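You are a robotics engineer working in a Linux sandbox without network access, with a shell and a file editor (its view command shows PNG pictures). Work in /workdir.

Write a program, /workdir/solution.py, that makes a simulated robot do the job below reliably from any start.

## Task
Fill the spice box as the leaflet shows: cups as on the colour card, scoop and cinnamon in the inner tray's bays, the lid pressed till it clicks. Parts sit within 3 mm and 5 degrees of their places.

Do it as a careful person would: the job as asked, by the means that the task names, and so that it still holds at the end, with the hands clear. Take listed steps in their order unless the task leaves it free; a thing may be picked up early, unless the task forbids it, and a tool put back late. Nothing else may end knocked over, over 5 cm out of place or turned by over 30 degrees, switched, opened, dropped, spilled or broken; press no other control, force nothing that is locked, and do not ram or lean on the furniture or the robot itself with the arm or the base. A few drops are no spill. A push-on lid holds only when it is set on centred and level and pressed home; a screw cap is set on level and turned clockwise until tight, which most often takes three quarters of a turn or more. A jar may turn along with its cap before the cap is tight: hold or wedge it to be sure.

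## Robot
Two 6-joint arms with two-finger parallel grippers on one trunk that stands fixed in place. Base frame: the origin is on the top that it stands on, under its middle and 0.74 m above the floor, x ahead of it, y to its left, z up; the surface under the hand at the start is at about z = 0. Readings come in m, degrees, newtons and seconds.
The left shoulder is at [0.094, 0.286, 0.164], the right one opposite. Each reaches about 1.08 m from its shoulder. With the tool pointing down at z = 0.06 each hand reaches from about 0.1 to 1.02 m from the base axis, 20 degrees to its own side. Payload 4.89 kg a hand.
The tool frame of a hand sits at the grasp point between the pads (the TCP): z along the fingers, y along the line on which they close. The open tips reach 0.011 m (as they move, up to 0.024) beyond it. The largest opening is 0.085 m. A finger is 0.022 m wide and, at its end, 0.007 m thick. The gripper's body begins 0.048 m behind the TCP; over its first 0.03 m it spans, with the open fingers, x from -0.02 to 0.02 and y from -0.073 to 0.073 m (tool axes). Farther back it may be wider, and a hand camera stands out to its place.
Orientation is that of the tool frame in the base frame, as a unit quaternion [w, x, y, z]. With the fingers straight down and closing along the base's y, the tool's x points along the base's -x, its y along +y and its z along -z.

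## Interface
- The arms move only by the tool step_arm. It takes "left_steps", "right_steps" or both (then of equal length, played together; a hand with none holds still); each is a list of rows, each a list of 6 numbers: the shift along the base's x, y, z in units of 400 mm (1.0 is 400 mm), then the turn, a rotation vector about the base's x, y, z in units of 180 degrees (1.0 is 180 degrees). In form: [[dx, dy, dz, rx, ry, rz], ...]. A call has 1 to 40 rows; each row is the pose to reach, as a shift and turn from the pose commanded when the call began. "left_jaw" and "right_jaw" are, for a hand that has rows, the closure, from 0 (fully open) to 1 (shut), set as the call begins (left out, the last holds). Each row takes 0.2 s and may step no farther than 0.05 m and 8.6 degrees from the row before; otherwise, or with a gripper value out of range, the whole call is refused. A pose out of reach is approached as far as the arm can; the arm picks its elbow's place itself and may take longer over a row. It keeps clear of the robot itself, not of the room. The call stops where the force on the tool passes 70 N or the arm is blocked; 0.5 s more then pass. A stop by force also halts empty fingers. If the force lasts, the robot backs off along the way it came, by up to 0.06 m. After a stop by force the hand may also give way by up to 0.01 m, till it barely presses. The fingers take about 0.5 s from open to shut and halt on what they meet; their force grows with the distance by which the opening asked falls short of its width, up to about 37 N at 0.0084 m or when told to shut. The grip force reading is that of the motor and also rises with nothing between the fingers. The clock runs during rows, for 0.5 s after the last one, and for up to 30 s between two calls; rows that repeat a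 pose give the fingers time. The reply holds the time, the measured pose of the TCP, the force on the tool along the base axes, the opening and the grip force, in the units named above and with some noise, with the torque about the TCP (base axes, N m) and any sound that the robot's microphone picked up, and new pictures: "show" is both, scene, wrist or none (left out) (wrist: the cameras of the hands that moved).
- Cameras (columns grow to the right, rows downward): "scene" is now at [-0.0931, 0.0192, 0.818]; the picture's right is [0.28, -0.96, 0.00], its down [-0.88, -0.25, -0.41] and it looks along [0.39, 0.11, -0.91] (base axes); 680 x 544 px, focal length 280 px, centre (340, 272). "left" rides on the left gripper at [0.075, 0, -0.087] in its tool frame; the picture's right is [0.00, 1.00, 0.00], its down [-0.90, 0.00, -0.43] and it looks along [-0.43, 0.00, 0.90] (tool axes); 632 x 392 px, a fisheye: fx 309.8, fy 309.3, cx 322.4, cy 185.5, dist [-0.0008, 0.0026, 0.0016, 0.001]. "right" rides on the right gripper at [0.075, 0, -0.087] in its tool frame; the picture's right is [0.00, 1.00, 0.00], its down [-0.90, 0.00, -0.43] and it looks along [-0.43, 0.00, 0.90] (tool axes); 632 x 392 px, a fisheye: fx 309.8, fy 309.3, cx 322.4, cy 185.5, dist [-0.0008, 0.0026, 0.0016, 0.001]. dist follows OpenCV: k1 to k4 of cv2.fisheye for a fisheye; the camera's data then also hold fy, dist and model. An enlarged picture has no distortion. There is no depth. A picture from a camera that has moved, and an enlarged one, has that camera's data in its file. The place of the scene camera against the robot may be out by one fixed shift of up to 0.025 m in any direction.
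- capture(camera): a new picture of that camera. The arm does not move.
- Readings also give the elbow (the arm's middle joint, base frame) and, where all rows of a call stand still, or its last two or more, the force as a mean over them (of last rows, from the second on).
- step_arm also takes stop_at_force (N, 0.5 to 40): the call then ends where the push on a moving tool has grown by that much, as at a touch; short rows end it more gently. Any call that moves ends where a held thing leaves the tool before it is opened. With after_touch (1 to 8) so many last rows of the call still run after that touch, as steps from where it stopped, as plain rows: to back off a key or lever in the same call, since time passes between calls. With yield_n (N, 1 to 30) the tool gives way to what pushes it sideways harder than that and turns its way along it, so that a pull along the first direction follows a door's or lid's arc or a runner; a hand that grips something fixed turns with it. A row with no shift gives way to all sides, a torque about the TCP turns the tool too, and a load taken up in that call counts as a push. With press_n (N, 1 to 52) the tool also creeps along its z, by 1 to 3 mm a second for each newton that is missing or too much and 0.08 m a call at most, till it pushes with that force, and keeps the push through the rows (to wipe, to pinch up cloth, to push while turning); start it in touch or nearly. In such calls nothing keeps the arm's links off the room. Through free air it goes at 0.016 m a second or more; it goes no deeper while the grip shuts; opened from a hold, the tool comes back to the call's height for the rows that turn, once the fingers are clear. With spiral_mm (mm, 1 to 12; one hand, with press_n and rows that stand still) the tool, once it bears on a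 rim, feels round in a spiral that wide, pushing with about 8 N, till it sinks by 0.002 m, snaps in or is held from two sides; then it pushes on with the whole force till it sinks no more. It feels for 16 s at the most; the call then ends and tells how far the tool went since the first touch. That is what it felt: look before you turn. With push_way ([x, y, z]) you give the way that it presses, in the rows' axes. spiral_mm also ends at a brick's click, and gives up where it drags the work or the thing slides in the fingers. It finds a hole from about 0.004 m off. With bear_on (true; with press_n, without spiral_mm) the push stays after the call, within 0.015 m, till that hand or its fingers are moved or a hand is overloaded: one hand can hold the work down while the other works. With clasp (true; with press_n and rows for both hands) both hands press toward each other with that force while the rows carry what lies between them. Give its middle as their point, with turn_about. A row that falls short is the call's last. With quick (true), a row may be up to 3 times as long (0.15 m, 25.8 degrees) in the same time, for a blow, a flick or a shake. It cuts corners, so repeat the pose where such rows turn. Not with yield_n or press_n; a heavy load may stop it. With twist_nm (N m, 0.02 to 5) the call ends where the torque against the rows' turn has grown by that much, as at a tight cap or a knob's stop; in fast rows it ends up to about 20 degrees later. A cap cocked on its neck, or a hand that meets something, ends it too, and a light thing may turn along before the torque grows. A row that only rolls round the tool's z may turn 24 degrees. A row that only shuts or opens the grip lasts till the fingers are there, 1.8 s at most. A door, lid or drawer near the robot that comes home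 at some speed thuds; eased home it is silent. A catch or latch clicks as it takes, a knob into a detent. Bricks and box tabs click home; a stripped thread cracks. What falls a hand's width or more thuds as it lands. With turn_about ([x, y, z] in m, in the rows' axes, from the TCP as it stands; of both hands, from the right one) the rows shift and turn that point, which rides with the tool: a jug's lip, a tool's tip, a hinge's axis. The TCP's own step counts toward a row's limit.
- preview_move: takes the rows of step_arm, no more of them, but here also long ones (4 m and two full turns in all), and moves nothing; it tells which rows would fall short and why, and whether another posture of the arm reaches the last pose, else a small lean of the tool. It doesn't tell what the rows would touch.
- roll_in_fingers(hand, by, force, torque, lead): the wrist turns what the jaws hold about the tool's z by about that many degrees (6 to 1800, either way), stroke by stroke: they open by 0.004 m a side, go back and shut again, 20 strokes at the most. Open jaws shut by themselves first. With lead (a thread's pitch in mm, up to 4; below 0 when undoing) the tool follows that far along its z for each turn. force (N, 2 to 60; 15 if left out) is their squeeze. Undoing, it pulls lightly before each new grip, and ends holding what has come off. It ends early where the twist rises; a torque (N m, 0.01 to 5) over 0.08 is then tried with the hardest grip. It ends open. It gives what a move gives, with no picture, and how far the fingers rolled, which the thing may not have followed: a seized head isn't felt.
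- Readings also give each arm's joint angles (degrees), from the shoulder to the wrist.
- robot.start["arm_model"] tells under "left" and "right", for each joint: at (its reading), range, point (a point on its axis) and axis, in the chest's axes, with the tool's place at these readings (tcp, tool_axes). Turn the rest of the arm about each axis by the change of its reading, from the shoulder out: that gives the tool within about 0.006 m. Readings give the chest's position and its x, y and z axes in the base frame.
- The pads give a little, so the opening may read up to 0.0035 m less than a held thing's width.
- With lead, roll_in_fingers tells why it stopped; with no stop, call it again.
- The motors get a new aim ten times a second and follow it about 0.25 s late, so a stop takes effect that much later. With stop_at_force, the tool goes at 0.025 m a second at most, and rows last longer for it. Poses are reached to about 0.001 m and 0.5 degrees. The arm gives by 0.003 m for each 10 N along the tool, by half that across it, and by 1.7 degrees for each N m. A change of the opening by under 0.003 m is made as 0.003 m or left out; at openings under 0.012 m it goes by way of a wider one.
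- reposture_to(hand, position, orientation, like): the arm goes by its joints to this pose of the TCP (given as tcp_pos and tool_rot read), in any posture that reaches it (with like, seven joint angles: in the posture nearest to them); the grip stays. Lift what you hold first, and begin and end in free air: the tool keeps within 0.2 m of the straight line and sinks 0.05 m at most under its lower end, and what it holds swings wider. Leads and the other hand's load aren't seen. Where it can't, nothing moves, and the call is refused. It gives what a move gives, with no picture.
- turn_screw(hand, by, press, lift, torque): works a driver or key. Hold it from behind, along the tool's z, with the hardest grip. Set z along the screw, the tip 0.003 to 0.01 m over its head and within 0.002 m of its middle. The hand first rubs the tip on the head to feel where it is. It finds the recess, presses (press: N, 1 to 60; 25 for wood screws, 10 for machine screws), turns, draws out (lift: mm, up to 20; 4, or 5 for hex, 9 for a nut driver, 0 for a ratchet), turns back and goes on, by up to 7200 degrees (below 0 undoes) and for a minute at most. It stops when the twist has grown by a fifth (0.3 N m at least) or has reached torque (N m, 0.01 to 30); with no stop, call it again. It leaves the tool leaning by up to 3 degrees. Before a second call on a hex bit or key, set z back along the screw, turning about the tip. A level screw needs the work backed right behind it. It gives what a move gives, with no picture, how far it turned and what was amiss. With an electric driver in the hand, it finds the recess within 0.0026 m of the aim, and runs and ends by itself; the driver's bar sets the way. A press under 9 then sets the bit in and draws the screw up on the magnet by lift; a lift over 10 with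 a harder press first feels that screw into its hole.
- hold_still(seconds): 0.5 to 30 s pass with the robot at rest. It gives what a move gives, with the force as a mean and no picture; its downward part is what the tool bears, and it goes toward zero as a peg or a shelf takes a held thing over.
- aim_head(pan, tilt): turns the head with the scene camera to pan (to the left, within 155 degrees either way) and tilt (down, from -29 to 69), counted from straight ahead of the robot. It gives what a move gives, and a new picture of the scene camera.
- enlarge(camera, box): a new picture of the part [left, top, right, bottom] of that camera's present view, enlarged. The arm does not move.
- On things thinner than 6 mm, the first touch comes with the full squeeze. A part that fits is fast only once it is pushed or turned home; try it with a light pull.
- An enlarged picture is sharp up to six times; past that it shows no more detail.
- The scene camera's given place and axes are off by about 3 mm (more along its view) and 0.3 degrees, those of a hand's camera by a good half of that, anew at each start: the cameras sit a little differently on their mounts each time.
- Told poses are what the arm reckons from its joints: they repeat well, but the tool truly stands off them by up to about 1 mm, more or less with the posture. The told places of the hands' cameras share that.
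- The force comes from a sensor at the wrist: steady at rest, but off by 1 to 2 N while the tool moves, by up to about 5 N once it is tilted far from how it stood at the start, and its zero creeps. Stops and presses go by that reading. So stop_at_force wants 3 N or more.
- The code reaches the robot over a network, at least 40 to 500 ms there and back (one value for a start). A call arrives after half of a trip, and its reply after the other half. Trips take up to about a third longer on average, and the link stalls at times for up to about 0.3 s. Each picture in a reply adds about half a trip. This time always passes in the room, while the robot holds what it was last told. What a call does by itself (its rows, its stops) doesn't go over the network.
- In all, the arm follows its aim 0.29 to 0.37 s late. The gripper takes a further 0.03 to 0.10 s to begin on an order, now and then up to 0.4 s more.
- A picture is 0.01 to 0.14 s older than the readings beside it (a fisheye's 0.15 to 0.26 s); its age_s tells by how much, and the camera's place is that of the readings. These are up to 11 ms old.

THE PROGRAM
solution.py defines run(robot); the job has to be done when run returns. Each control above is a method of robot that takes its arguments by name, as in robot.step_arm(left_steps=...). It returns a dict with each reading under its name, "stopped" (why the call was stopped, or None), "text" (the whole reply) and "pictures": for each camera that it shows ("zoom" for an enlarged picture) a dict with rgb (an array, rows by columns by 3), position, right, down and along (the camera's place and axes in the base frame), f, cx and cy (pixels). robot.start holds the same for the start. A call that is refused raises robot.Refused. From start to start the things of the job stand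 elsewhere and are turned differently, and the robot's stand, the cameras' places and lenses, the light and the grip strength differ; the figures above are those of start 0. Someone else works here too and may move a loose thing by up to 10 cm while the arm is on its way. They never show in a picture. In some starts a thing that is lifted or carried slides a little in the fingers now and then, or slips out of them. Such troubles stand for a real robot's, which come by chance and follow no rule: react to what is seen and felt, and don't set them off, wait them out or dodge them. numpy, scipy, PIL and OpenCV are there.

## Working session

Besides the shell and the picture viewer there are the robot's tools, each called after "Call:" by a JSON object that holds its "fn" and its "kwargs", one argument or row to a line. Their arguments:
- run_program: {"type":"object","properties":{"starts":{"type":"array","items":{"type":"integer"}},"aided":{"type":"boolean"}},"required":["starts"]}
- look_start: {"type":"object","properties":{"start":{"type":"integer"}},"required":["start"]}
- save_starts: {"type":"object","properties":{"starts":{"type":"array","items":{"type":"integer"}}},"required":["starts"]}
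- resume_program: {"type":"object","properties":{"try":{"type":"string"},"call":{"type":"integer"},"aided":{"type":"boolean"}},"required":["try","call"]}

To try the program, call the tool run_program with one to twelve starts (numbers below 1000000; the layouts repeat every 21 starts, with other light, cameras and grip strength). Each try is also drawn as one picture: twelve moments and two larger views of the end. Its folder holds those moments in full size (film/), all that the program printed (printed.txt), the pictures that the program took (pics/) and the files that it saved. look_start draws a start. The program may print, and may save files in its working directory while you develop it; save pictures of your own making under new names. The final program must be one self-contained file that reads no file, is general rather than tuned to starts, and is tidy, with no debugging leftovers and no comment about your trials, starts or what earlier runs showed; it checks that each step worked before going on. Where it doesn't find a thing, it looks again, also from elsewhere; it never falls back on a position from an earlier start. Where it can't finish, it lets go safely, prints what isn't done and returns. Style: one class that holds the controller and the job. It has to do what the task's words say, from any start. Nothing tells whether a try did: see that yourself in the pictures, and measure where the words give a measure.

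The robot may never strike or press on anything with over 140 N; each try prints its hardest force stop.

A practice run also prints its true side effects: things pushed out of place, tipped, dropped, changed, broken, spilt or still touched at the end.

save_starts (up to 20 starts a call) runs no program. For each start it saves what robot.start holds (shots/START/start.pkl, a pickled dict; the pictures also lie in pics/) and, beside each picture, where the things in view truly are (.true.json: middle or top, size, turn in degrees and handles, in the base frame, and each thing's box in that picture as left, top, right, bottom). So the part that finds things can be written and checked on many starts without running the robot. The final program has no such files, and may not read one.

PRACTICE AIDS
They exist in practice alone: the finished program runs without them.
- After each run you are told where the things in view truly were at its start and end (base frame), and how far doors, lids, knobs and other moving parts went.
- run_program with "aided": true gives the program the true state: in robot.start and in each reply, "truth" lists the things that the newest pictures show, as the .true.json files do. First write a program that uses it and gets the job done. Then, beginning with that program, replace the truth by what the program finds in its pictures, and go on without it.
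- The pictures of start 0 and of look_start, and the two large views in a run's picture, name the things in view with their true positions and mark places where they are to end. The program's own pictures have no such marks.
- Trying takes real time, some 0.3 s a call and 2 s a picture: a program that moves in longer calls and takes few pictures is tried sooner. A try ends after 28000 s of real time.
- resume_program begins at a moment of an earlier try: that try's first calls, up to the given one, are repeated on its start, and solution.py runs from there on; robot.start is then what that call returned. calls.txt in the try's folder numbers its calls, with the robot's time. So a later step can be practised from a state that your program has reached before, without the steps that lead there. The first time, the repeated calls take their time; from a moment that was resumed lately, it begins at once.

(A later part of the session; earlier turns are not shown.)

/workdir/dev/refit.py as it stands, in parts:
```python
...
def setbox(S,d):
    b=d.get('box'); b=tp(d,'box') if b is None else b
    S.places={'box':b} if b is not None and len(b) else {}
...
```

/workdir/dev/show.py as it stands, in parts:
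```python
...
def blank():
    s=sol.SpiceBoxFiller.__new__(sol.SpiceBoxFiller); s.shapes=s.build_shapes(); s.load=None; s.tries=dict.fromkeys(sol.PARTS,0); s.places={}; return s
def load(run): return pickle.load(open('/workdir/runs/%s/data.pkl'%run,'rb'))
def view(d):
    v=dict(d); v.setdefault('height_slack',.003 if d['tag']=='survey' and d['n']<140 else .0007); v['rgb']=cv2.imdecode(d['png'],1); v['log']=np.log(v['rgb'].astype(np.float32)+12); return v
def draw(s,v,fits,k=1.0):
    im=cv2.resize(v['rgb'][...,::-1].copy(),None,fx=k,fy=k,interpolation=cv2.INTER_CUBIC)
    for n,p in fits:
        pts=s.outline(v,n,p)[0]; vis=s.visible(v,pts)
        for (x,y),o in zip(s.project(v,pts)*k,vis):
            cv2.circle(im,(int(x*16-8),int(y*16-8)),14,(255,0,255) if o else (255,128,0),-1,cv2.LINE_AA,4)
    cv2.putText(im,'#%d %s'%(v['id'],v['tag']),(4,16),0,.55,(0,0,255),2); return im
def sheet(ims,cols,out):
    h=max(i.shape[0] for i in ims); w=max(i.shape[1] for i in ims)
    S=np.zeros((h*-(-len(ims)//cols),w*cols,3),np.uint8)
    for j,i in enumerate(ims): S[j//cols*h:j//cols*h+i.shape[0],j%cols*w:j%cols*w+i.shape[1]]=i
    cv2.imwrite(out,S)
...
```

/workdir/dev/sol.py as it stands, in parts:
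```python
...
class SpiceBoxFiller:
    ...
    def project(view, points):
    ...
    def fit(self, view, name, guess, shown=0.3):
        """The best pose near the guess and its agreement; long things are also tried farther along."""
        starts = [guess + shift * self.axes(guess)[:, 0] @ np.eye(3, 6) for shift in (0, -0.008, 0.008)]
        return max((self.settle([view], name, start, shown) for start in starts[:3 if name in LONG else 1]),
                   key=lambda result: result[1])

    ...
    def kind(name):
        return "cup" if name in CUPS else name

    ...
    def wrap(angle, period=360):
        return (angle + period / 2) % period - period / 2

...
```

Call:
{"fn": "run_program", "kwargs": {
  "starts": [25,42,44,45,47,49,39,55,38,57,58,59],
  "aided": true
}}

```text
start 25: the program ran to its end; ended at 866 s after 556 calls; force stops 0; side effects: none; picture: runs/026_start25/film.png
truly, at the start (base frame, m): spice box middle [0.298, 0.1, 0.037], turned -90.0 degrees; salt cup middle [0.294, 0.276, 0.019], turned 70.0 degrees; turmeric cup middle [0.257, 0.591, 0.019], turned -16.0 degrees; chilli cup middle [0.421, 0.422, 0.019], turned -140.0 degrees; cardamom cup middle [0.445, 0.283, 0.019], turned -105.0 degrees; mustard seed cup middle [0.31, 0.434, 0.019], turned -102.0 degrees; coriander cup middle [0.196, 0.332, 0.019], turned 116.0 degrees; cumin cup middle [0.143, 0.199, 0.019], turned 125.0 degrees; inner tray middle [0.206, -0.146, 0.014], turned 175.0 degrees; spice scoop middle [0.251, -0.312, 0.007], turned 100.0 degrees; cinnamon bundle middle [0.515, -0.26, 0.009], turned -24.0 degrees; spice box lid middle [0.447, -0.089, 0.02], turned -94.0 degrees; colour card middle [0.682, -0.085, 0.124], turned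 -90.0 degrees; spice box leaflet middle [0.644, 0.299, 0.133], turned -85.0 degrees
truly, at the end (base frame, m): spice box middle [0.299, 0.1, 0.037], turned -90.0 degrees; salt cup middle [0.299, 0.101, 0.023], turned 71.0 degrees; turmeric cup middle [0.24, 0.099, 0.023], turned -17.0 degrees; chilli cup middle [0.269, 0.05, 0.023], turned -154.0 degrees; cardamom cup middle [0.328, 0.05, 0.023], turned -120.0 degrees; mustard seed cup middle [0.358, 0.099, 0.023], turned -101.0 degrees; coriander cup middle [0.329, 0.151, 0.023], turned 58.0 degrees; cumin cup middle [0.269, 0.151, 0.023], turned 124.0 degrees; inner tray middle [0.299, 0.1, 0.056], turned -90.0 degrees; spice scoop middle [0.257, 0.102, 0.052], turned -91.0 degrees; cinnamon bundle middle [0.341, 0.1, 0.054], turned -91.0 degrees; spice box lid middle [0.299, 0.1, 0.082], turned -105.0 degrees
The spice box is filled and its lid has clicked shut.
END 1.0 1.2 1.2 1.0 0.5 0.5 1.0 0.0/0 0.2/-1 2.0/-1 0.0 {'cinn': 3, 'lid': 4}

start 42: the program ran to its end; ended at 823 s after 620 calls; force stops 0; side effects: none; picture: runs/026_start42/film.png
truly, at the start (base frame, m): spice box middle [0.273, 0.119, 0.037], turned -95.0 degrees; salt cup middle [0.455, 0.379, 0.019], turned 13.0 degrees; turmeric cup middle [0.439, 0.511, 0.019], turned 155.0 degrees; chilli cup middle [0.466, 0.179, 0.019], turned -10.0 degrees; cardamom cup middle [0.294, 0.419, 0.019], turned -36.0 degrees; mustard seed cup middle [0.466, 0.278, 0.019], turned 59.0 degrees; coriander cup middle [0.251, 0.31, 0.019], turned -68.0 degrees; inner tray middle [0.175, -0.142, 0.014], turned 11.0 degrees; spice scoop middle [0.479, -0.249, 0.007], turned 157.0 degrees; cinnamon bundle middle [0.424,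 -0.153, 0.009], turned -165.0 degrees; spice box lid middle [0.473, 0.01, 0.02], turned -90.0 degrees; spice box leaflet middle [0.662, 0.347, 0.133], turned -89.0 degrees; colour card middle [0.682, -0.035, 0.124], turned -90.0 degrees
truly, at the end (base frame, m): spice box middle [0.274, 0.12, 0.037], turned -95.0 degrees; salt cup middle [0.273, 0.119, 0.023], turned -4.0 degrees; turmeric cup middle [0.214, 0.119, 0.023], turned 155.0 degrees; chilli cup middle [0.244, 0.068, 0.023], turned -11.0 degrees; cardamom cup middle [0.303, 0.068, 0.023], turned -33.0 degrees; mustard seed cup middle [0.332, 0.119, 0.023], turned 74.0 degrees; coriander cup middle [0.303, 0.171, 0.023], turned -83.0 degrees; cumin cup middle [0.243, 0.171, 0.023], turned 86.0 degrees; inner tray middle [0.274, 0.119, 0.056], turned 90.0 degrees; spice scoop middle [0.232, 0.119, 0.052], turned -90.0 degrees; cinnamon bundle middle [0.317, 0.119, 0.054], turned 90.0 degrees; spice box lid middle [0.274, 0.12, 0.082], turned -92.0 degrees
The spice box is filled and its lid has clicked shut.
END 1.4 1.0 1.0 1.4 1.5 0.5 1.4 1.0/0 1.3/0 1.0/0 0.0 {'lid': 4}

start 44: the program ran to its end; ended at 869 s after 558 calls; force stops 0; side effects: none; picture: runs/026_start44/film.png
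truly, at the start (base frame, m): spice box middle [0.206, 0.13, 0.037], turned 168.0 degrees; salt cup middle [0.39, 0.125, 0.019], turned -56.0 degrees; turmeric cup middle [0.292, 0.567, 0.019], turned -151.0 degrees; chilli cup middle [0.439, 0.248, 0.019], turned 149.0 degrees; cardamom cup middle [0.388, 0.457, 0.019], turned 83.0 degrees; mustard seed cup middle [0.31, 0.362, 0.019], turned 167.0 degrees; coriander cup middle [0.21, 0.349, 0.019], turned -106.0 degrees; cumin cup middle [0.216, 0.464, 0.019], turned 110.0 degrees; inner tray middle [0.176, -0.117, 0.014], turned 85.0 degrees; spice scoop middle [0.238, -0.351, 0.007], turned -44.0 degrees; cinnamon bundle middle [0.398, -0.24, 0.009], turned -16.0 degrees; spice box lid middle [0.456, -0.043, 0.02], turned -92.0 degrees; colour card middle [0.682, -0.085, 0.124], turned -90.0 degrees; spice box leaflet middle [0.64, 0.294, 0.133], turned -87.0 degrees
truly, at the end (base frame, m): spice box middle [0.206, 0.129, 0.037], turned 168.0 degrees; salt cup middle [0.207, 0.131, 0.023], turned -71.0 degrees; turmeric cup middle [0.147, 0.129, 0.023], turned -151.0 degrees; chilli cup middle [0.176, 0.078, 0.023], turned 149.0 degrees; cardamom cup middle [0.235, 0.078, 0.023], turned 68.0 degrees; mustard seed cup middle [0.265, 0.13, 0.023], turned -179.0 degrees; coriander cup middle [0.235, 0.18, 0.023], turned -167.0 degrees; cumin cup middle [0.176, 0.181, 0.023], turned 96.0 degrees; inner tray middle [0.207, 0.13, 0.056], turned 89.0 degrees; spice scoop middle [0.166, 0.132, 0.052], turned -88.0 degrees; cinnamon bundle middle [0.249, 0.13, 0.054], turned -90.0 degrees; spice box lid middle [0.206, 0.129, 0.082], turned -87.0 degrees
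The spice box is filled and its lid has clicked shut.
END 2.2 0.5 0.5 0.0 1.0 0.5 1.0 1.4/-1 1.3/0 3.7/2 0.0 {'lid': 7}

start 45: the program ran to its end; ended at 663 s after 510 calls; force stops 0; side effects: none; picture: runs/026_start45/film.png
truly, at the start (base frame, m): spice box middle [0.286, 0.109, 0.037], turned -88.0 degrees; salt cup middle [0.372, 0.453, 0.019], turned 177.0 degrees; turmeric cup middle [0.218, 0.413, 0.019], turned 118.0 degrees; chilli cup middle [0.478, 0.461, 0.019], turned 154.0 degrees; cardamom cup middle [0.475, 0.188, 0.019], turned 65.0 degrees; mustard seed cup middle [0.442, 0.327, 0.019], turned -73.0 degrees; coriander cup middle [0.242, 0.309, 0.019], turned 54.0 degrees; cumin cup middle [0.126, 0.27, 0.019], turned -46.0 degrees; inner tray middle [0.167, -0.106, 0.014], turned -85.0 degrees; spice scoop middle [0.093, -0.267, 0.007], turned 4.0 degrees; cinnamon bundle middle [0.374, -0.291, 0.009], turned -83.0 degrees; spice box lid middle [0.455, -0.119, 0.02], turned -91.0 degrees; colour card middle [0.682, -0.085, 0.124], turned -90.0 degrees
truly, at the end (base frame, m): spice box middle [0.286, 0.109, 0.037], turned -88.0 degrees; salt cup middle [0.288, 0.108, 0.023], turned 177.0 degrees; turmeric cup middle [0.228, 0.109, 0.023], turned 118.0 degrees; chilli cup middle [0.258, 0.059, 0.023], turned -161.0 degrees; cardamom cup middle [0.316, 0.058, 0.023], turned 35.0 degrees; mustard seed cup middle [0.346, 0.108, 0.023], turned -73.0 degrees; coriander cup middle [0.316, 0.16, 0.023], turned -22.0 degrees; cumin cup middle [0.256, 0.161, 0.023], turned -30.0 degrees; inner tray middle [0.287, 0.108, 0.056], turned -90.0 degrees; spice scoop middle [0.247, 0.108, 0.052], turned -90.0 degrees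; cinnamon bundle middle [0.329, 0.108, 0.054], turned -91.0 degrees; spice box lid middle [0.286, 0.109, 0.082], turned -89.0 degrees
The spice box is filled and its lid has clicked shut.
END 2.2 0.5 1.9 1.0 1.0 0.5 1.4 1.4/0 1.3/-1 3.4/0 0.0 {'lid': 3}

start 47: the program ran to its end; ended at 1016 s after 601 calls; force stops 0; side effects: none; picture: runs/026_start47/film.png
truly, at the start (base frame, m): spice box middle [0.298, 0.05, 0.037], turned -90.0 degrees; salt cup middle [0.078, 0.087, 0.019], turned -34.0 degrees; turmeric cup middle [0.251, 0.278, 0.019], turned 90.0 degrees; chilli cup middle [0.435, 0.359, 0.019], turned 65.0 degrees; cardamom cup middle [0.09, 0.213, 0.019], turned 92.0 degrees; mustard seed cup middle [0.344, 0.46, 0.019], turned 124.0 degrees; coriander cup middle [0.37, 0.24, 0.019], turned 155.0 degrees; cumin cup middle [0.444, 0.058, 0.019], turned -3.0 degrees; inner tray middle [0.275, -0.192, 0.014], turned -89.0 degrees; spice scoop middle [0.246, -0.389, 0.007], turned -149.0 degrees; cinnamon bundle middle [0.129, -0.055, 0.009], turned 149.0 degrees; spice box lid middle [0.473, -0.09, 0.02], turned -90.0 degrees; spice box leaflet middle [0.611, 0.341, 0.133], turned -84.0 degrees; colour card middle [0.678, -0.037, 0.124], turned -90.0 degrees
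truly, at the end (base frame, m): spice box middle [0.252, 0.131, 0.037], turned -90.0 degrees; salt cup middle [0.252, 0.13, 0.023], turned 26.0 degrees; turmeric cup middle [0.194, 0.131, 0.023], turned 150.0 degrees; chilli cup middle [0.223, 0.08, 0.023], turned 65.0 degrees; cardamom cup middle [0.282, 0.081, 0.023], turned 138.0 degrees; mustard seed cup middle [0.311, 0.131, 0.023], turned 123.0 degrees; coriander cup middle [0.282, 0.182, 0.023], turned 154.0 degrees; cumin cup middle [0.224, 0.183, 0.023], turned -2.0 degrees; inner tray middle [0.252, 0.13, 0.056], turned -90.0 degrees; spice scoop middle [0.269, -0.047, 0.007], turned -113.0 degrees; cinnamon bundle middle [0.294, 0.13, 0.054], turned -90.0 degrees; spice box lid middle [0.473, -0.09, 0.02], turned -90.0 degrees
Stopped: the scoop cannot be found. Not done: scoop, lid.
END 1.0 1.2 0.5 1.0 1.8 0.5 0.0 1.0/0 1.0/0 187.6/-23T179 312.5 {'cinn': 3}

start 49: the program ran to its end; ended at 772 s after 598 calls; force stops 0; side effects: none; picture: runs/026_start49/film.png
truly, at the start (base frame, m): spice box middle [0.222, 0.11, 0.037], turned 174.0 degrees; salt cup middle [0.44, 0.535, 0.019], turned -162.0 degrees; turmeric cup middle [0.344, 0.559, 0.019], turned 97.0 degrees; chilli cup middle [0.454, 0.426, 0.019], turned -149.0 degrees; cardamom cup middle [0.261, 0.449, 0.019], turned 42.0 degrees; mustard seed cup middle [0.125, 0.263, 0.019], turned 8.0 degrees; coriander cup middle [0.343, 0.287, 0.019], turned -58.0 degrees; cumin cup middle [0.199, 0.348, 0.019], turned -81.0 degrees; inner tray middle [0.459, -0.257, 0.014], turned -101.0 degrees; spice scoop middle [0.191, -0.171, 0.007], turned -35.0 degrees; cinnamon bundle middle [0.175, -0.064, 0.009], turned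 122.0 degrees; spice box lid middle [0.453, -0.016, 0.02], turned -99.0 degrees; colour card middle [0.682, -0.035, 0.124], turned -90.0 degrees; spice box leaflet middle [0.662, 0.356, 0.133], turned -90.0 degrees
truly, at the end (base frame, m): spice box middle [0.222, 0.109, 0.037], turned 174.0 degrees; salt cup middle [0.222, 0.109, 0.023], turned -162.0 degrees; turmeric cup middle [0.163, 0.109, 0.023], turned 97.0 degrees; chilli cup middle [0.193, 0.058, 0.023], turned -149.0 degrees; cardamom cup middle [0.252, 0.058, 0.023], turned 73.0 degrees; mustard seed cup middle [0.281, 0.111, 0.023], turned 55.0 degrees; coriander cup middle [0.251, 0.16, 0.023], turned -58.0 degrees; cumin cup middle [0.193, 0.159, 0.023], turned -96.0 degrees; inner tray middle [0.223, 0.108, 0.056], turned -90.0 degrees; spice scoop middle [0.191, -0.171, 0.007], turned -35.0 degrees; cinnamon bundle middle [0.231, 0.051, 0.069], turned 96.0 degrees; spice box lid middle [0.453, -0.016, 0.02], turned -99.0 degrees
Stopped: no hand can get at the cinnamon. Not done: cinnamon, scoop, lid.
END 0.0 0.5 0.5 0.0 1.2 0.5 2.0 1.4/0 66.8/6T26 280.2/55 262.7 {'tray': 6, 'cinn': 5}

start 39: the program ran to its end; ended at 658 s after 463 calls; force stops 0; side effects: none; picture: runs/026_start39/film.png
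truly, at the start (base frame, m): spice box middle [0.293, -0.004, 0.037], turned -88.0 degrees; salt cup middle [0.368, 0.222, 0.019], turned 176.0 degrees; turmeric cup middle [0.497, 0.389, 0.019], turned -50.0 degrees; chilli cup middle [0.271, 0.204, 0.019], turned -98.0 degrees; cardamom cup middle [0.459, 0.277, 0.019], turned 169.0 degrees; coriander cup middle [0.069, 0.204, 0.019], turned 147.0 degrees; cumin cup middle [0.466, 0.125, 0.019], turned -21.0 degrees; inner tray middle [0.399, -0.45, 0.014], turned 84.0 degrees; spice scoop middle [0.265, -0.154, 0.007], turned -167.0 degrees; cinnamon bundle middle [0.172, -0.191, 0.009], turned 176.0 degrees; spice box lid middle [0.473, -0.14, 0.02], turned -90.0 degrees; colour card middle [0.682, -0.185, 0.124], turned -90.0 degrees; spice box leaflet middle [0.658, 0.201, 0.133], turned -89.0 degrees
truly, at the end (base frame, m): spice box middle [0.293, -0.004, 0.037], turned -88.0 degrees; salt cup middle [0.294, -0.005, 0.023], turned 176.0 degrees; turmeric cup middle [0.235, -0.004, 0.023], turned -50.0 degrees; chilli cup middle [0.265, -0.055, 0.023], turned -129.0 degrees; cardamom cup middle [0.323, -0.056, 0.023], turned 168.0 degrees; mustard seed cup middle [0.353, -0.004, 0.023], turned -54.0 degrees; coriander cup middle [0.323, 0.047, 0.023], turned 132.0 degrees; cumin cup middle [0.264, 0.047, 0.023], turned -20.0 degrees; inner tray middle [0.294, -0.004, 0.056], turned 90.0 degrees; spice scoop middle [0.252, -0.004, 0.052], turned -90.0 degrees; cinnamon bundle middle [0.337, -0.003, 0.054], turned -90.0 degrees; spice box lid middle [0.293, -0.004, 0.082], turned -92.0 degrees; colour card middle [0.682, -0.185, 0.124], turned -90.0 degrees
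The spice box is filled and its lid has clicked shut.
END 1.4 1.0 1.5 1.0 0.5 0.5 1.0 1.0/0 2.1/0 1.2/0 0.0 {'lid': 4}

start 55: the program ran to its end; ended at 566 s after 360 calls; force stops 0; side effects: none; picture: runs/026_start55/film.png
truly, at the start (base frame, m): spice box middle [0.292, 0.069, 0.037], turned -94.0 degrees; salt cup middle [0.116, 0.096, 0.019], turned -130.0 degrees; turmeric cup middle [0.25, 0.566, 0.019], turned -161.0 degrees; chilli cup middle [0.445, 0.477, 0.019], turned 159.0 degrees; cardamom cup middle [0.382, 0.265, 0.019], turned -107.0 degrees; mustard seed cup middle [0.073, 0.213, 0.019], turned -19.0 degrees; coriander cup middle [0.415, 0.371, 0.019], turned -66.0 degrees; cumin cup middle [0.469, 0.145, 0.019], turned 98.0 degrees; inner tray middle [0.174, -0.155, 0.014], turned -99.0 degrees; spice scoop middle [0.487, -0.287, 0.007], turned 115.0 degrees; cinnamon bundle middle [0.316, -0.183, 0.009], turned -71.0 degrees; spice box lid middle [0.473, -0.04, 0.02], turned -90.0 degrees; colour card middle [0.682, -0.085, 0.124], turned -90.0 degrees; spice box leaflet middle [0.649, 0.333, 0.133], turned -89.0 degrees
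truly, at the end (base frame, m): spice box middle [0.292, 0.069, 0.037], turned -94.0 degrees; salt cup middle [0.292, 0.068, 0.023], turned -99.0 degrees; turmeric cup middle [0.232, 0.069, 0.023], turned 170.0 degrees; chilli cup middle [0.262, 0.018, 0.023], turned 158.0 degrees; cardamom cup middle [0.322, 0.019, 0.023], turned -106.0 degrees; mustard seed cup middle [0.351, 0.071, 0.023], turned 27.0 degrees; coriander cup middle [0.322, 0.12, 0.023], turned -21.0 degrees; cumin cup middle [0.263, 0.121, 0.023], turned 69.0 degrees; inner tray middle [0.292, 0.07, 0.056], turned -90.0 degrees; spice scoop middle [0.487, -0.287, 0.007], turned 115.0 degrees; cinnamon bundle middle [0.327, 0.026, 0.059], turned -95.0 degrees; spice box lid middle [0.473, -0.04, 0.02], turned -90.0 degrees
Stopped: no hand can get at the cinnamon. Not done: cinnamon, scoop, lid.
END 1.0 1.2 0.5 1.0 1.0 0.5 2.0 1.0/0 43.6/-5T4 427.8/-155 211.3 {'cinn': 3}

start 38: the program ran to its end; ended at 892 s after 470 calls; force stops 0; side effects: none; picture: runs/026_start38/film.png
truly, at the start (base frame, m): spice box middle [0.217, 0.132, 0.037], turned 3.0 degrees; salt cup middle [0.386, 0.123, 0.019], turned 154.0 degrees; turmeric cup middle [0.455, 0.469, 0.019], turned -55.0 degrees; chilli cup middle [0.15, 0.309, 0.019], turned 127.0 degrees; cardamom cup middle [0.477, 0.191, 0.019], turned 113.0 degrees; mustard seed cup middle [0.051, 0.214, 0.019], turned -26.0 degrees; coriander cup middle [0.331, 0.392, 0.019], turned -18.0 degrees; cumin cup middle [0.38, 0.252, 0.019], turned 106.0 degrees; inner tray middle [0.229, -0.124, 0.014], turned -97.0 degrees; spice scoop middle [0.419, -0.302, 0.007], turned 30.0 degrees; cinnamon bundle middle [0.541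, -0.317, 0.009], turned -14.0 degrees; spice box lid middle [0.473, -0.04, 0.02], turned -90.0 degrees; spice box leaflet middle [0.651, 0.332, 0.133], turned -88.0 degrees; colour card middle [0.682, -0.085, 0.124], turned -90.0 degrees
truly, at the end (base frame, m): spice box middle [0.165, 0.069, 0.037], turned 2.0 degrees; salt cup middle [0.166, 0.069, 0.023], turned 155.0 degrees; turmeric cup middle [0.106, 0.069, 0.023], turned -131.0 degrees; chilli cup middle [0.136, 0.018, 0.023], turned -174.0 degrees; cardamom cup middle [0.194, 0.018, 0.023], turned 113.0 degrees; mustard seed cup middle [0.225, 0.069, 0.023], turned -27.0 degrees; coriander cup middle [0.196, 0.119, 0.023], turned -78.0 degrees; cumin cup middle [0.136, 0.12, 0.023], turned 91.0 degrees; inner tray middle [0.166, 0.068, 0.056], turned -90.0 degrees; spice scoop middle [0.124, 0.069, 0.052], turned -90.0 degrees; cinnamon bundle middle [0.207, 0.068, 0.054], turned -90.0 degrees; spice box lid middle [0.165, 0.069, 0.082], turned -75.0 degrees
The spice box is filled and its lid has clicked shut.
END 1.0 0.5 0.5 0.0 0.5 1.9 1.0 1.4/0 1.0/0 1.2/0 0.0 {'lid': 3}

start 57: the program ran to its end; ended at 958 s after 730 calls; force stops 0; side effects: none; picture: runs/026_start57/film.png
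truly, at the start (base frame, m): spice box middle [0.237, 0.152, 0.037], turned -91.0 degrees; salt cup middle [0.195, 0.31, 0.019], turned -118.0 degrees; turmeric cup middle [0.312, 0.522, 0.019], turned -26.0 degrees; chilli cup middle [0.196, 0.402, 0.019], turned 127.0 degrees; cardamom cup middle [0.373, 0.614, 0.019], turned -74.0 degrees; mustard seed cup middle [0.289, 0.385, 0.019], turned -152.0 degrees; coriander cup middle [0.427, 0.312, 0.019], turned 119.0 degrees; cumin cup middle [0.173, 0.51, 0.019], turned -105.0 degrees; inner tray middle [0.192, -0.095, 0.014], turned 173.0 degrees; spice scoop middle [0.043, -0.258, 0.007], turned 179.0 degrees; cinnamon bundle middle [0.283, -0.28, 0.009], turned 150.0 degrees; spice box lid middle [0.423, 0.01, 0.02], turned -90.0 degrees; colour card middle [0.632, -0.035, 0.124], turned -90.0 degrees; spice box leaflet middle [0.6, 0.388, 0.133], turned -96.0 degrees
truly, at the end (base frame, m): spice box middle [0.238, 0.152, 0.037], turned -91.0 degrees; salt cup middle [0.238, 0.152, 0.023], turned -163.0 degrees; turmeric cup middle [0.179, 0.151, 0.023], turned -27.0 degrees; chilli cup middle [0.208, 0.101, 0.023], turned -143.0 degrees; cardamom cup middle [0.266, 0.101, 0.023], turned -74.0 degrees; mustard seed cup middle [0.297, 0.152, 0.023], turned -152.0 degrees; coriander cup middle [0.266, 0.204, 0.023], turned 121.0 degrees; cumin cup middle [0.207, 0.203, 0.023], turned -104.0 degrees; inner tray middle [0.238, 0.151, 0.056], turned -90.0 degrees; spice scoop middle [0.196, 0.151, 0.052], turned -90.0 degrees; cinnamon bundle middle [0.282, 0.151, 0.054], turned -90.0 degrees; spice box lid middle [0.238, 0.152, 0.082], turned -92.0 degrees
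The spice box is filled and its lid has clicked shut.
END 0.0 1.5 0.5 1.0 1.5 1.8 0.0 1.0/0 2.1/0 1.0/0 0.0 {'cinn': 3, 'scoo': 4, 'lid': 4}

start 58: the program ran to its end; ended at 1019 s after 620 calls; force stops 0; side effects: none; picture: runs/026_start58/film.png
truly, at the start (base frame, m): spice box middle [0.28, 0.027, 0.037], turned -101.0 degrees; salt cup middle [0.35, 0.196, 0.019], turned 26.0 degrees; turmeric cup middle [0.356, 0.385, 0.019], turned -62.0 degrees; chilli cup middle [0.347, 0.277, 0.019], turned 90.0 degrees; cardamom cup middle [0.236, 0.43, 0.019], turned -27.0 degrees; mustard seed cup middle [0.409, 0.507, 0.019], turned -16.0 degrees; coriander cup middle [0.193, 0.336, 0.019], turned 24.0 degrees; cumin cup middle [0.462, 0.115, 0.019], turned 52.0 degrees; inner tray middle [0.242, -0.212, 0.014], turned -20.0 degrees; spice scoop middle [0.22, -0.411, 0.007], turned 23.0 degrees; cinnamon bundle middle [0.196, -0.501, 0.009], turned -94.0 degrees; spice box lid middle [0.473, -0.14, 0.02], turned -90.0 degrees; colour card middle [0.682, -0.185, 0.124], turned -90.0 degrees; spice box leaflet middle [0.646, 0.207, 0.133], turned -96.0 degrees
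truly, at the end (base frame, m): spice box middle [0.281, 0.027, 0.037], turned -101.0 degrees; salt cup middle [0.281, 0.026, 0.023], turned 23.0 degrees; turmeric cup middle [0.223, 0.027, 0.023], turned -61.0 degrees; chilli cup middle [0.251, -0.025, 0.023], turned 75.0 degrees; cardamom cup middle [0.31, -0.025, 0.023], turned 18.0 degrees; mustard seed cup middle [0.341, 0.026, 0.023], turned -16.0 degrees; coriander cup middle [0.31, 0.077, 0.023], turned -6.0 degrees; cumin cup middle [0.252, 0.078, 0.023], turned 51.0 degrees; inner tray middle [0.282, 0.029, 0.056], turned -90.0 degrees; spice scoop middle [0.24, 0.03, 0.052], turned -90.0 degrees; cinnamon bundle middle [0.323, 0.029, 0.052], turned 90.0 degrees; spice box lid middle [0.281, 0.027, 0.082], turned -103.0 degrees; colour card middle [0.682, -0.185, 0.124], turned -90.0 degrees
The spice box is filled and its lid has clicked shut.
END 1.0 1.0 1.0 1.0 0.5 1.2 1.4 2.2/0 2.0/0T118 3.2/0 0.0 {'scoo': 3, 'lid': 4}

start 59: the program ran to its end; ended at 1145 s after 598 calls; force stops 0; side effects: none; picture: runs/026_start59/film.png
truly, at the start (base frame, m): spice box middle [0.217, 0.132, 0.037], turned 3.0 degrees; salt cup middle [0.386, 0.123, 0.019], turned 154.0 degrees; turmeric cup middle [0.455, 0.469, 0.019], turned -55.0 degrees; chilli cup middle [0.15, 0.309, 0.019], turned 127.0 degrees; cardamom cup middle [0.477, 0.191, 0.019], turned 113.0 degrees; mustard seed cup middle [0.051, 0.214, 0.019], turned -26.0 degrees; coriander cup middle [0.331, 0.392, 0.019], turned -18.0 degrees; cumin cup middle [0.38, 0.252, 0.019], turned 106.0 degrees; inner tray middle [0.229, -0.124, 0.014], turned -97.0 degrees; spice scoop middle [0.419, -0.302, 0.007], turned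 30.0 degrees; cinnamon bundle middle [0.541, -0.317, 0.009], turned -14.0 degrees; spice box lid middle [0.473, -0.04, 0.02], turned -90.0 degrees; colour card middle [0.682, -0.085, 0.124], turned -90.0 degrees; spice box leaflet middle [0.651, 0.333, 0.133], turned -88.0 degrees
truly, at the end (base frame, m): spice box middle [0.217, 0.132, 0.037], turned 3.0 degrees; salt cup middle [0.218, 0.132, 0.023], turned 140.0 degrees; turmeric cup middle [0.159, 0.134, 0.023], turned -56.0 degrees; chilli cup middle [0.188, 0.082, 0.023], turned -158.0 degrees; cardamom cup middle [0.246, 0.082, 0.023], turned 113.0 degrees; mustard seed cup middle [0.276, 0.133, 0.023], turned -60.0 degrees; coriander cup middle [0.248, 0.185, 0.023], turned 13.0 degrees; cumin cup middle [0.188, 0.184, 0.023], turned 105.0 degrees; inner tray middle [0.218, 0.132, 0.056], turned -90.0 degrees; spice scoop middle [0.26, 0.037, 0.01], turned -165.0 degrees; cinnamon bundle middle [0.26, 0.132, 0.054], turned -91.0 degrees; spice box lid middle [0.473, -0.04, 0.02], turned -90.0 degrees
Stopped: the scoop cannot be found. Not done: scoop, lid.
END 1.0 1.2 1.2 2.2 1.0 2.4 1.0 1.0/0 0.8/-1 127.6/-75T72 308.4 {'must': 3}
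```

```bash
cd /workdir; for s in 44 45 58; do echo == $s; grep -v preview runs/026_start$s/log.txt | sed -n '/PICK tray/,$p' | grep -E "PICK|INJECT|  inspect |fit.*inspect (scoop|tray|box)|rel seen|FAILED|JUMP" | sed 's/salt(.*must([^)]*)//' | cut -c13-150 | tail -32; done
```

```text
== 44
PICK tray left w 0.021 [0.1748 -0.1181 0.0353 -60 0]
  rel seen [ -0.6  -1.6 -35.3] held [  0.3   0.2 -35.7   0. ] down [ -0.8   0.2 -35.6   0. ] open [ -0.8   0.2 -35.6   0. ] track [ 0.1 -0
  inspect tray(0.4 -0.3 -0.4d)
PICK cinnamon right w 0.072 [0.3957 -0.2404 0.0220 74 0]
  rel seen [ -0.9  -1.1 -22.6] held [ -0.3   0.2 -22.7   0. ] down [ -0.    0.9 -22.7   0. ] open [ -0.    1.  -21.6   0. ] track [0.3 0. 
  inspect tray(0.3 -0.3 -0.5d) cinn(0.1 0.3 0.3d)
PICK scoop right w 0.012 [0.2471 -0.3619 0.0329 -45 30]
  rel seen [-14.8  -2.  -32.6] held [-16.4   0.4 -36.5   4. ] down [-15.9  -0.  -33.6   0. ] open [-15.9   0.1 -33.5   0. ] track [0.2 0.3
  fit #90 inspect box [0.2061 0.1289 0.0001 -0 0] q 0.66 d(0.1 0.2 0.1 -0.0 0.0 0.0) err(0.1 -1.1 0.1)
  fit #90 inspect scoop [0.1646 0.1306 0.0451 -89 0] q 0.95 d(0.5 1.3 0.1 1.7 0.0 -0.0) err(-1.4 -0.4 0.1 -1.1deg)
  inspect tray(0.2 -0.2 -0.5d) cinn(0.1 0.3 0.3d) scoo(0.5 1.4 1.4d)
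PICK lid right w 0.028 [0.4544 -0.0398 0.0447 45 0]
INJECT lid [0.2514 0.0977 0.1344 45 -0] [0.317, 0.051, 0.061] -95.0 tilt 26 [-0.017, 0.138] from box 0.136
  PLACE FAILED
PICK lid right w 0.028 [0.3262 0.0430 0.0837 57 -1]
  rel seen [ -1.5  -0.7 -44.7] held [  0.2   0.7 -47.8   1. ] down [  0.2   1.  -45.8   0. ] open [  0.2   1.  -45.7   0. ] track [ 0.5 -0
  fit #101 inspect box [0.2061 0.1285 0.0003 -0 -0] q 0.69 d(-0.1 -0.5 0.3 -0.0 -0.0 0.0) err(0.1 -1.5 0.3)
  inspect tray(0.1 -0.0 -0.5d) cinn(0.1 0.4 0.4d) scoo(0.5 1.4 1.3d)
PICK lid right w 0.028 [0.3400 -0.0400 0.0447 75 0]
  PLACE FAILED
  fit #109 inspect box [0.2061 0.1287 0.0001 -0 0] q 0.68 d(0.1 0.2 0.1 0.0 0.0 -0.0) err(0.1 -1.3 0.1)
  inspect tray(0.1 0.0 -0.5d) cinn(0.1 0.3 0.4d) scoo(0.6 1.4 1.4d)
PICK lid right w 0.028 [0.3388 -0.0408 0.0447 60 0]
  PLACE FAILED
PICK lid right w 0.028 [0.2197 0.1128 0.1157 74 -4]
  rel seen [  0.6  -1.  -45.2] held [  1.5   0.2 -48.7   1. ] down [  2.4   0.1 -45.7   0. ] open [  1.6  -0.4 -45.6   0. ] track [-0.1  0
  fit #120 inspect box [0.2060 0.1286 0.0004 -0 0] q 0.70 d(-0.2 -0.1 0.4 -0.0 0.0 0.0) err(-0.0 -1.4 0.4)
  inspect tray(0.1 -0.0 -0.5d) cinn(0.1 0.3 0.4d) scoo(0.5 1.5 1.3d)
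PICK lid right w 0.028 [0.3400 -0.0400 0.0447 30 0]
  rel seen [  0.1  -0.5 -44.4] held [  0.8   0.7 -44.1   0. ] down [  0.7   0.4 -44.6   0. ] open [  0.7   0.6 -44.1   0. ] track [-0.1 -0
  inspect lid(-0.1 -1.0)
== 45
PICK tray left w 0.021 [0.1688 -0.1080 0.0353 -60 0]
  rel seen [ -0.6   1.  -34.9] held [  0.    0.3 -35.1   0. ] down [  0.2   0.1 -35.1   0. ] open [  0.2   0.2 -34.3   0. ] track [0.1 0. 
  fit #80 inspect box [0.2875 0.1092 -0.0002 -0 -0] q 0.69 d(-0.0 0.2 -0.2 0.0 -0.0 -0.0) err(1.5 0.2 -0.2)
  fit #80 inspect tray [0.2876 0.1086 0.0415 90 -0] q 0.97 d(0.1 -0.6 -0.5 -0.2 -0.0 -0.0) err(0.6 0.6 -0.5 -0.2deg)
  inspect tray(0.1 -0.6 -0.2d)
PICK cinnamon right w 0.072 [0.3749 -0.2921 0.0220 7 0]
  rel seen [  45.2 -399.9 -112.3] held [ -0.9  -0.5 -22.3   0. ] down [ -0.5   0.2 -22.4   0. ] open [ -0.5   0.3 -22.3   0. ] track [0.  
  fit #91 inspect tray [0.2880 0.1082 0.0418 90 -0] q 0.96 d(0.6 0.2 -0.2 0.1 -0.0 -0.0) err(1.0 0.2 -0.2 -0.1deg)
  inspect tray(0.1 -0.7 -0.1d) cinn(-0.2 0.3 -0.4d)
PICK scoop right w 0.074 [0.0951 -0.2624 0.0228 94 25]
  rel seen [-101.8  -50.1 -113.4] held [ -5.4   0.4 -23.4   0. ] down [ -5.6   0.4 -23.1   0. ] open [ -5.6   0.4 -23.    0. ] track [0.8 
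  inspect tray(0.1 -0.7 -0.1d) cinn(-0.2 0.3 -0.5d)
PICK scoop right w 0.012 [0.1238 -0.1633 0.0307 139 0]
  rel seen [-262.5  127.  -120.6] held [  5.1   0.2 -30.6   0. ] down [  5.2  -0.5 -30.7   0. ] open [  5.1  -0.5 -30.7   0. ] track [-0.2
  fit #101 inspect box [0.2879 0.1091 0.0000 -0 -0] q 0.69 d(0.1 0.1 0.0 -0.0 -0.0 0.0) err(1.9 0.1 0.0)
  fit #101 inspect tray [0.2880 0.1083 0.0418 90 -0] q 0.97 d(-0.2 0.5 -0.2 -0.2 -0.0 0.0) err(1.0 0.3 -0.2 -0.1deg)
  fit #101 inspect scoop [0.2468 0.1082 0.0450 -91 0] q 0.92 d(1.0 -0.1 -0.0 -0.9 0.0 -0.0) err(-0.2 0.2 -0.0 -0.8deg)
  inspect tray(0.1 -0.7 -0.1d) cinn(-0.2 0.2 -0.5d) scoo(1.0 -0.2 -0.7d)
PICK lid right w 0.028 [0.4563 -0.1165 0.0447 45 0]
INJECT lid [0.3798 -0.0154 0.1344 45 -0] [0.404, -0.045, 0.02] -89.0 tilt 0 [0.0, 0.04] from box 0.194
  PLACE FAILED
  fit #109 inspect box [0.2874 0.1093 0.0000 -0 -0] q 0.57 d(-0.5 0.3 0.0 -0.0 -0.0 -0.0) err(1.4 0.3 0.0)
  inspect tray(0.3 -0.9 -0.1d) cinn(-0.2 0.2 -0.5d) scoo(1.1 -0.2 -0.7d)
PICK lid right w 0.028 [0.4051 -0.0456 0.0447 60 0]
  rel seen [ -0.8  -0.5 -45. ] held [ -1.4   0.5 -44.6   0. ] down [ -1.6   0.2 -45.3   0. ] open [ -1.7   0.5 -44.3   0. ] track [-0.4  0
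  inspect lid(0.5 -0.1)
== 58
PICK cinnamon right w 0.072 [0.2004 -0.5011 0.0252 -4 25]
INJECT cinnamon [0.3078 -0.0400 0.1152 157 25] [0.374, -0.077, 0.007] 35.0 tilt 118 [-0.006, 0.02] from box 0.140
  PLACE FAILED
  inspect tray(0.5 1.3 -0.2d)
PICK cinnamon right w 0.072 [0.3732 -0.0757 0.0248 125 20]
  rel seen [ -3.4   0.3 -25.2] held [ -2.8  -1.6 -31.5 118. ] down [ -2.5  -1.  -31.1 117. ] open [ -2.6  -1.  -31.1 118. ] track [-0.2  0
  fit #109 inspect box [0.2815 0.0258 -0.0003 -0 -0] q 0.72 d(0.5 -0.1 -0.3 0.0 -0.0 -0.0) err(1.5 -1.2 -0.3)
  fit #109 inspect tray [0.2820 0.0272 0.0414 90 -0] q 0.93 d(0.7 0.9 -0.6 -0.3 -0.0 -0.0) err(1.0 -0.8 -0.6 -0.2deg)
  inspect tray(0.5 1.4 -0.2d) cinn(-0.0 0.2 0.2d)
PICK scoop right w 0.012 [0.2306 -0.4056 0.0330 23 20]
INJECT scoop [0.2434 -0.0674 0.1227 -68 20] [0.251, -0.078, 0.007] -26.0 tilt 0 [0.0, 0.014] from box 0.109
  PLACE FAILED
  inspect tray(0.5 1.3 -0.2d) cinn(-0.0 0.1 0.2d)
PICK scoop right w 0.074 [0.2502 -0.0817 0.0212 -116 10]
  rel seen [ -2.   -1.  -21.6] held [ -2.5   0.2 -20.4   0. ] down [ -2.7   1.  -21.3   0. ] open [ -2.7   1.2 -21.2   0. ] track [ 0.4 -0
  inspect tray(0.5 1.3 -0.2d) cinn(0.0 0.2 0.2d)
PICK scoop right w 0.012 [0.2647 -0.1384 0.0307 19 0]
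  rel seen [ -4.6  -0.6 -31.1] held [ -6.3   0.5 -30.6   0. ] down [ -5.5   0.4 -31.3   0. ] open [ -5.4   0.3 -31.3   0. ] track [0.3 0.8
  fit #127 inspect box [0.2813 0.0259 -0.0004 -0 -0] q 0.64 d(0.1 -0.1 -0.4 -0.0 -0.0 -0.0) err(1.3 -1.1 -0.4)
  fit #127 inspect tray [0.2817 0.0272 0.0414 90 -0] q 0.93 d(0.6 0.2 -0.6 -0.1 -0.0 -0.0) err(0.7 -0.8 -0.6 -0.2deg)
  fit #127 inspect scoop [0.2394 0.0285 0.0449 -91 0] q 0.82 d(-0.1 1.2 -0.1 -1.3 0.0 -0.0) err(-0.6 -0.5 -0.1 -1.4deg)
  inspect tray(0.4 1.3 -0.2d) cinn(-0.0 0.2 0.2d) scoo(-0.1 1.1 -1.2d)
PICK lid right w 0.028 [0.4722 -0.1369 0.0447 45 0]
INJECT lid [0.3001 0.0094 0.1349 45 -0] [0.322, -0.009, 0.088] -91.0 tilt 10 [0.045, 0.131] from box 0.055
  PLACE FAILED
PICK lid right w 0.028 [0.3272 -0.0138 0.1129 59 -2]
  rel seen [ -0.4  -1.4 -44.7] held [  0.8  -0.  -48.4   2. ] down [  1.3  -0.2 -46.6   0. ] open [  2.    0.4 -46.1   0. ] track [-0.3 -0
  fit #138 inspect box [0.2814 0.0259 -0.0002 -0 -0] q 0.67 d(0.1 -0.0 -0.2 -0.0 -0.0 0.0) err(1.4 -1.1 -0.2)
  inspect tray(0.3 1.5 -0.2d) cinn(-0.0 0.2 0.2d) scoo(-0.1 1.1 -1.2d)
PICK lid right w 0.028 [0.3600 -0.1800 0.0447 30 0]
  rel seen [ -0.4  -0.7 -44.5] held [ -0.    0.9 -44.7   0. ] down [ -0.2   0.6 -44.4   0. ] open [ -0.1   0.6 -43.6   0. ] track [-0.  -0
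  inspect lid(0.8 0.4)
```

```bash
cd /workdir; grep -v preview runs/026_start44/log.txt | sed -n '/INJECT lid/,$p' | grep -E "PICK|STOP|HEARD|LOCATED|FAILED|SHORT" | cut -c1-170 | head -20; cat > dev/rel.py <<'E'
# errors of inspect fits relative to the holder's fit, against truth
import sys,glob,os; sys.path.insert(0,'/workdir/dev')
import show,refit,numpy as np,sol
np.set_printoptions(precision=2,suppress=True,linewidth=200)
S=show.blank(); A={}
for g in sys.argv[1:]:
  for p in sorted(glob.glob('/workdir/runs/'+g)):
    if not os.path.exists(p+'/data.pkl'): continue
    last={}
    for d in show.load(os.path.basename(p)):
        F={f[1]:f for f in d['fits'] if f[0]=='inspect'}
        for n,h in [('scoop','tray'),('cinnamon','tray'),('tray','box'),('scoop','box'),('cinnamon','box')]+[(c,'box') for c in sol.CUPS]:
            if n in F and h in F and F[n][5]>.45: last[n,h]=d,F
    for (n,h),(d,F) in last.items():
        v=show.view(d); refit.setbox(S,d); e=[]
        for k in (n,h):
            t=refit.tp(d,k); e.append(None if t is None or t[4]>2 else (S.fit(v,k,F[k][2],.45)[0]-t))
        if e[0] is None or e[1] is None: continue
        A.setdefault((S.kind(n),h),[]).append(np.r_[(e[0]-e[1])[:3]*1e3,S.wrap(e[0][3],180) if n in sol.SYMMETRY else 0,(v['position']-refit.tp(d,'box')[:3])[:2]*1e3])
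for k,a in A.items(): a=np.array(a); print(k,len(a),'mean',a.mean(0),'std',a.std(0),'max',np.hypot(*a[:,:2].T).max().round(1))
E
python dev/rel.py '022_*' '024_*' '026_*'
```

```text
 391  593.1   PLACE FAILED
 408  609.5   LOCATED lid [0.3096 0.0547 0.0438 4 22] roll 16 askew true ([0.317, 0.051, 0.061], -95.0, 26)
 410  609.5 PICK lid right w 0.028 [0.3262 0.0430 0.0837 57 -1]
 425  654.9   STOP stopped in row 5 (right hand): the force on the tool changed by as much as  [0.3408, -0.0387, 0.0458] [0.4, 0.1, -0.2] 0.0275
 434  665.0 PICK lid right w 0.028 [0.3400 -0.0400 0.0447 75 0]
 444  680.6   STOP stopped in row 4 (right hand): the held thing left the tool; the commanded  [0.3326, -0.0295, 0.1346] [1.0, 0.3, 0.0] 0.0184
 446  685.3   PLACE FAILED
 462  700.3   LOCATED lid [0.3388 -0.0408 0.0000 -0 0] roll 0  true ([0.339, -0.039, 0.02], -89.0, 0)
 469  719.8 PICK lid right w 0.028 [0.3388 -0.0408 0.0447 60 0]
 480  737.3   STOP stopped in row 12 (right hand): the held thing left the tool; the commanded [0.2059, 0.1297, 0.1356] [0.9, -0.3, 2.4] 0.0184
 482  743.8   PLACE FAILED
 499  759.7   LOCATED lid [0.2154 0.1172 0.0714 -1 6] roll 6 askew true ([0.217, 0.117, 0.091], -76.0, 7)
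 501  759.7 PICK lid right w 0.028 [0.2197 0.1128 0.1157 74 -4]
 528  816.1 PICK lid right w 0.028 [0.3400 -0.0400 0.0447 30 0]
 554  855.0   STOP stopped in row 5 (right hand): the force on the tool changed by as much as  [0.2058, 0.1279, 0.1271] [0.8, 0.8, 1.1] 0.0
 556  859.7   HEARD snap
 557  864.3   SHORT [0.2058 0.1281 0.1700 75 -0] [0.2058 0.1279 0.1545 75 -0]
('cup', 'box') 245 mean [-0.19 -0.   -0.13  0.   -0.25  0.41] std [0.4  0.39 0.27 0.   1.61 1.97] max 1.3
('tray', 'box') 35 mean [-0.6   0.12 -0.17  0.02  0.18  0.02] std [0.32 0.39 0.18 0.25 1.5  1.75] max 1.4
('cinnamon', 'tray') 28 mean [0.13 0.01 0.38 0.05 0.32 0.29] std [0.42 0.47 0.25 0.33 1.66 1.63] max 1.3
('cinnamon', 'box') 28 mean [-0.45  0.09  0.23  0.05  0.16  0.34] std [0.39 0.42 0.21 0.32 1.33 1.58] max 1.4
('scoop', 'tray') 24 mean [-0.8   0.02  0.25 -1.13  0.28  0.17] std [0.46 0.42 0.22 0.37 1.38 1.65] max 1.7
('scoop', 'box') 24 mean [-1.43  0.13  0.1  -1.14  0.26  0.15] std [0.41 0.41 0.22 0.38 1.39 1.63] max 2.2
```

```bash
cd /workdir; python - <<'E'
import sys; sys.path.insert(0,'dev')
import show,refit,cv2,numpy as np
S=show.blank(); ims=[]
for r,i in (('026_start44',90),('026_start45',101),('026_start58',127)):
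    d=show.load(r)[i]; v=show.view(d); refit.setbox(S,d); f=[f for f in d['fits'] if f[1]=='scoop'][0]
    k=5; c=S.project(v,f[4][:3]+[0,0,.01]); im=show.draw(S,v,[('scoop',f[4])],k); raw=show.draw(S,v,[],k)
    x,y=(c*k).astype(int); h=540; print(v['rgb'].shape,v['f'])
    ims+= [cv2.resize(cv2.getRectSubPix(im,(2*h,2*h),(float(x),float(y))),(420,420),interpolation=cv2.INTER_AREA)]
show.sheet(ims,3,'pics/scoopfit.png')
E
```

```text
(632, 632, 3) 573.6
(632, 632, 3) 563.6
(632, 632, 3) 567.0
```

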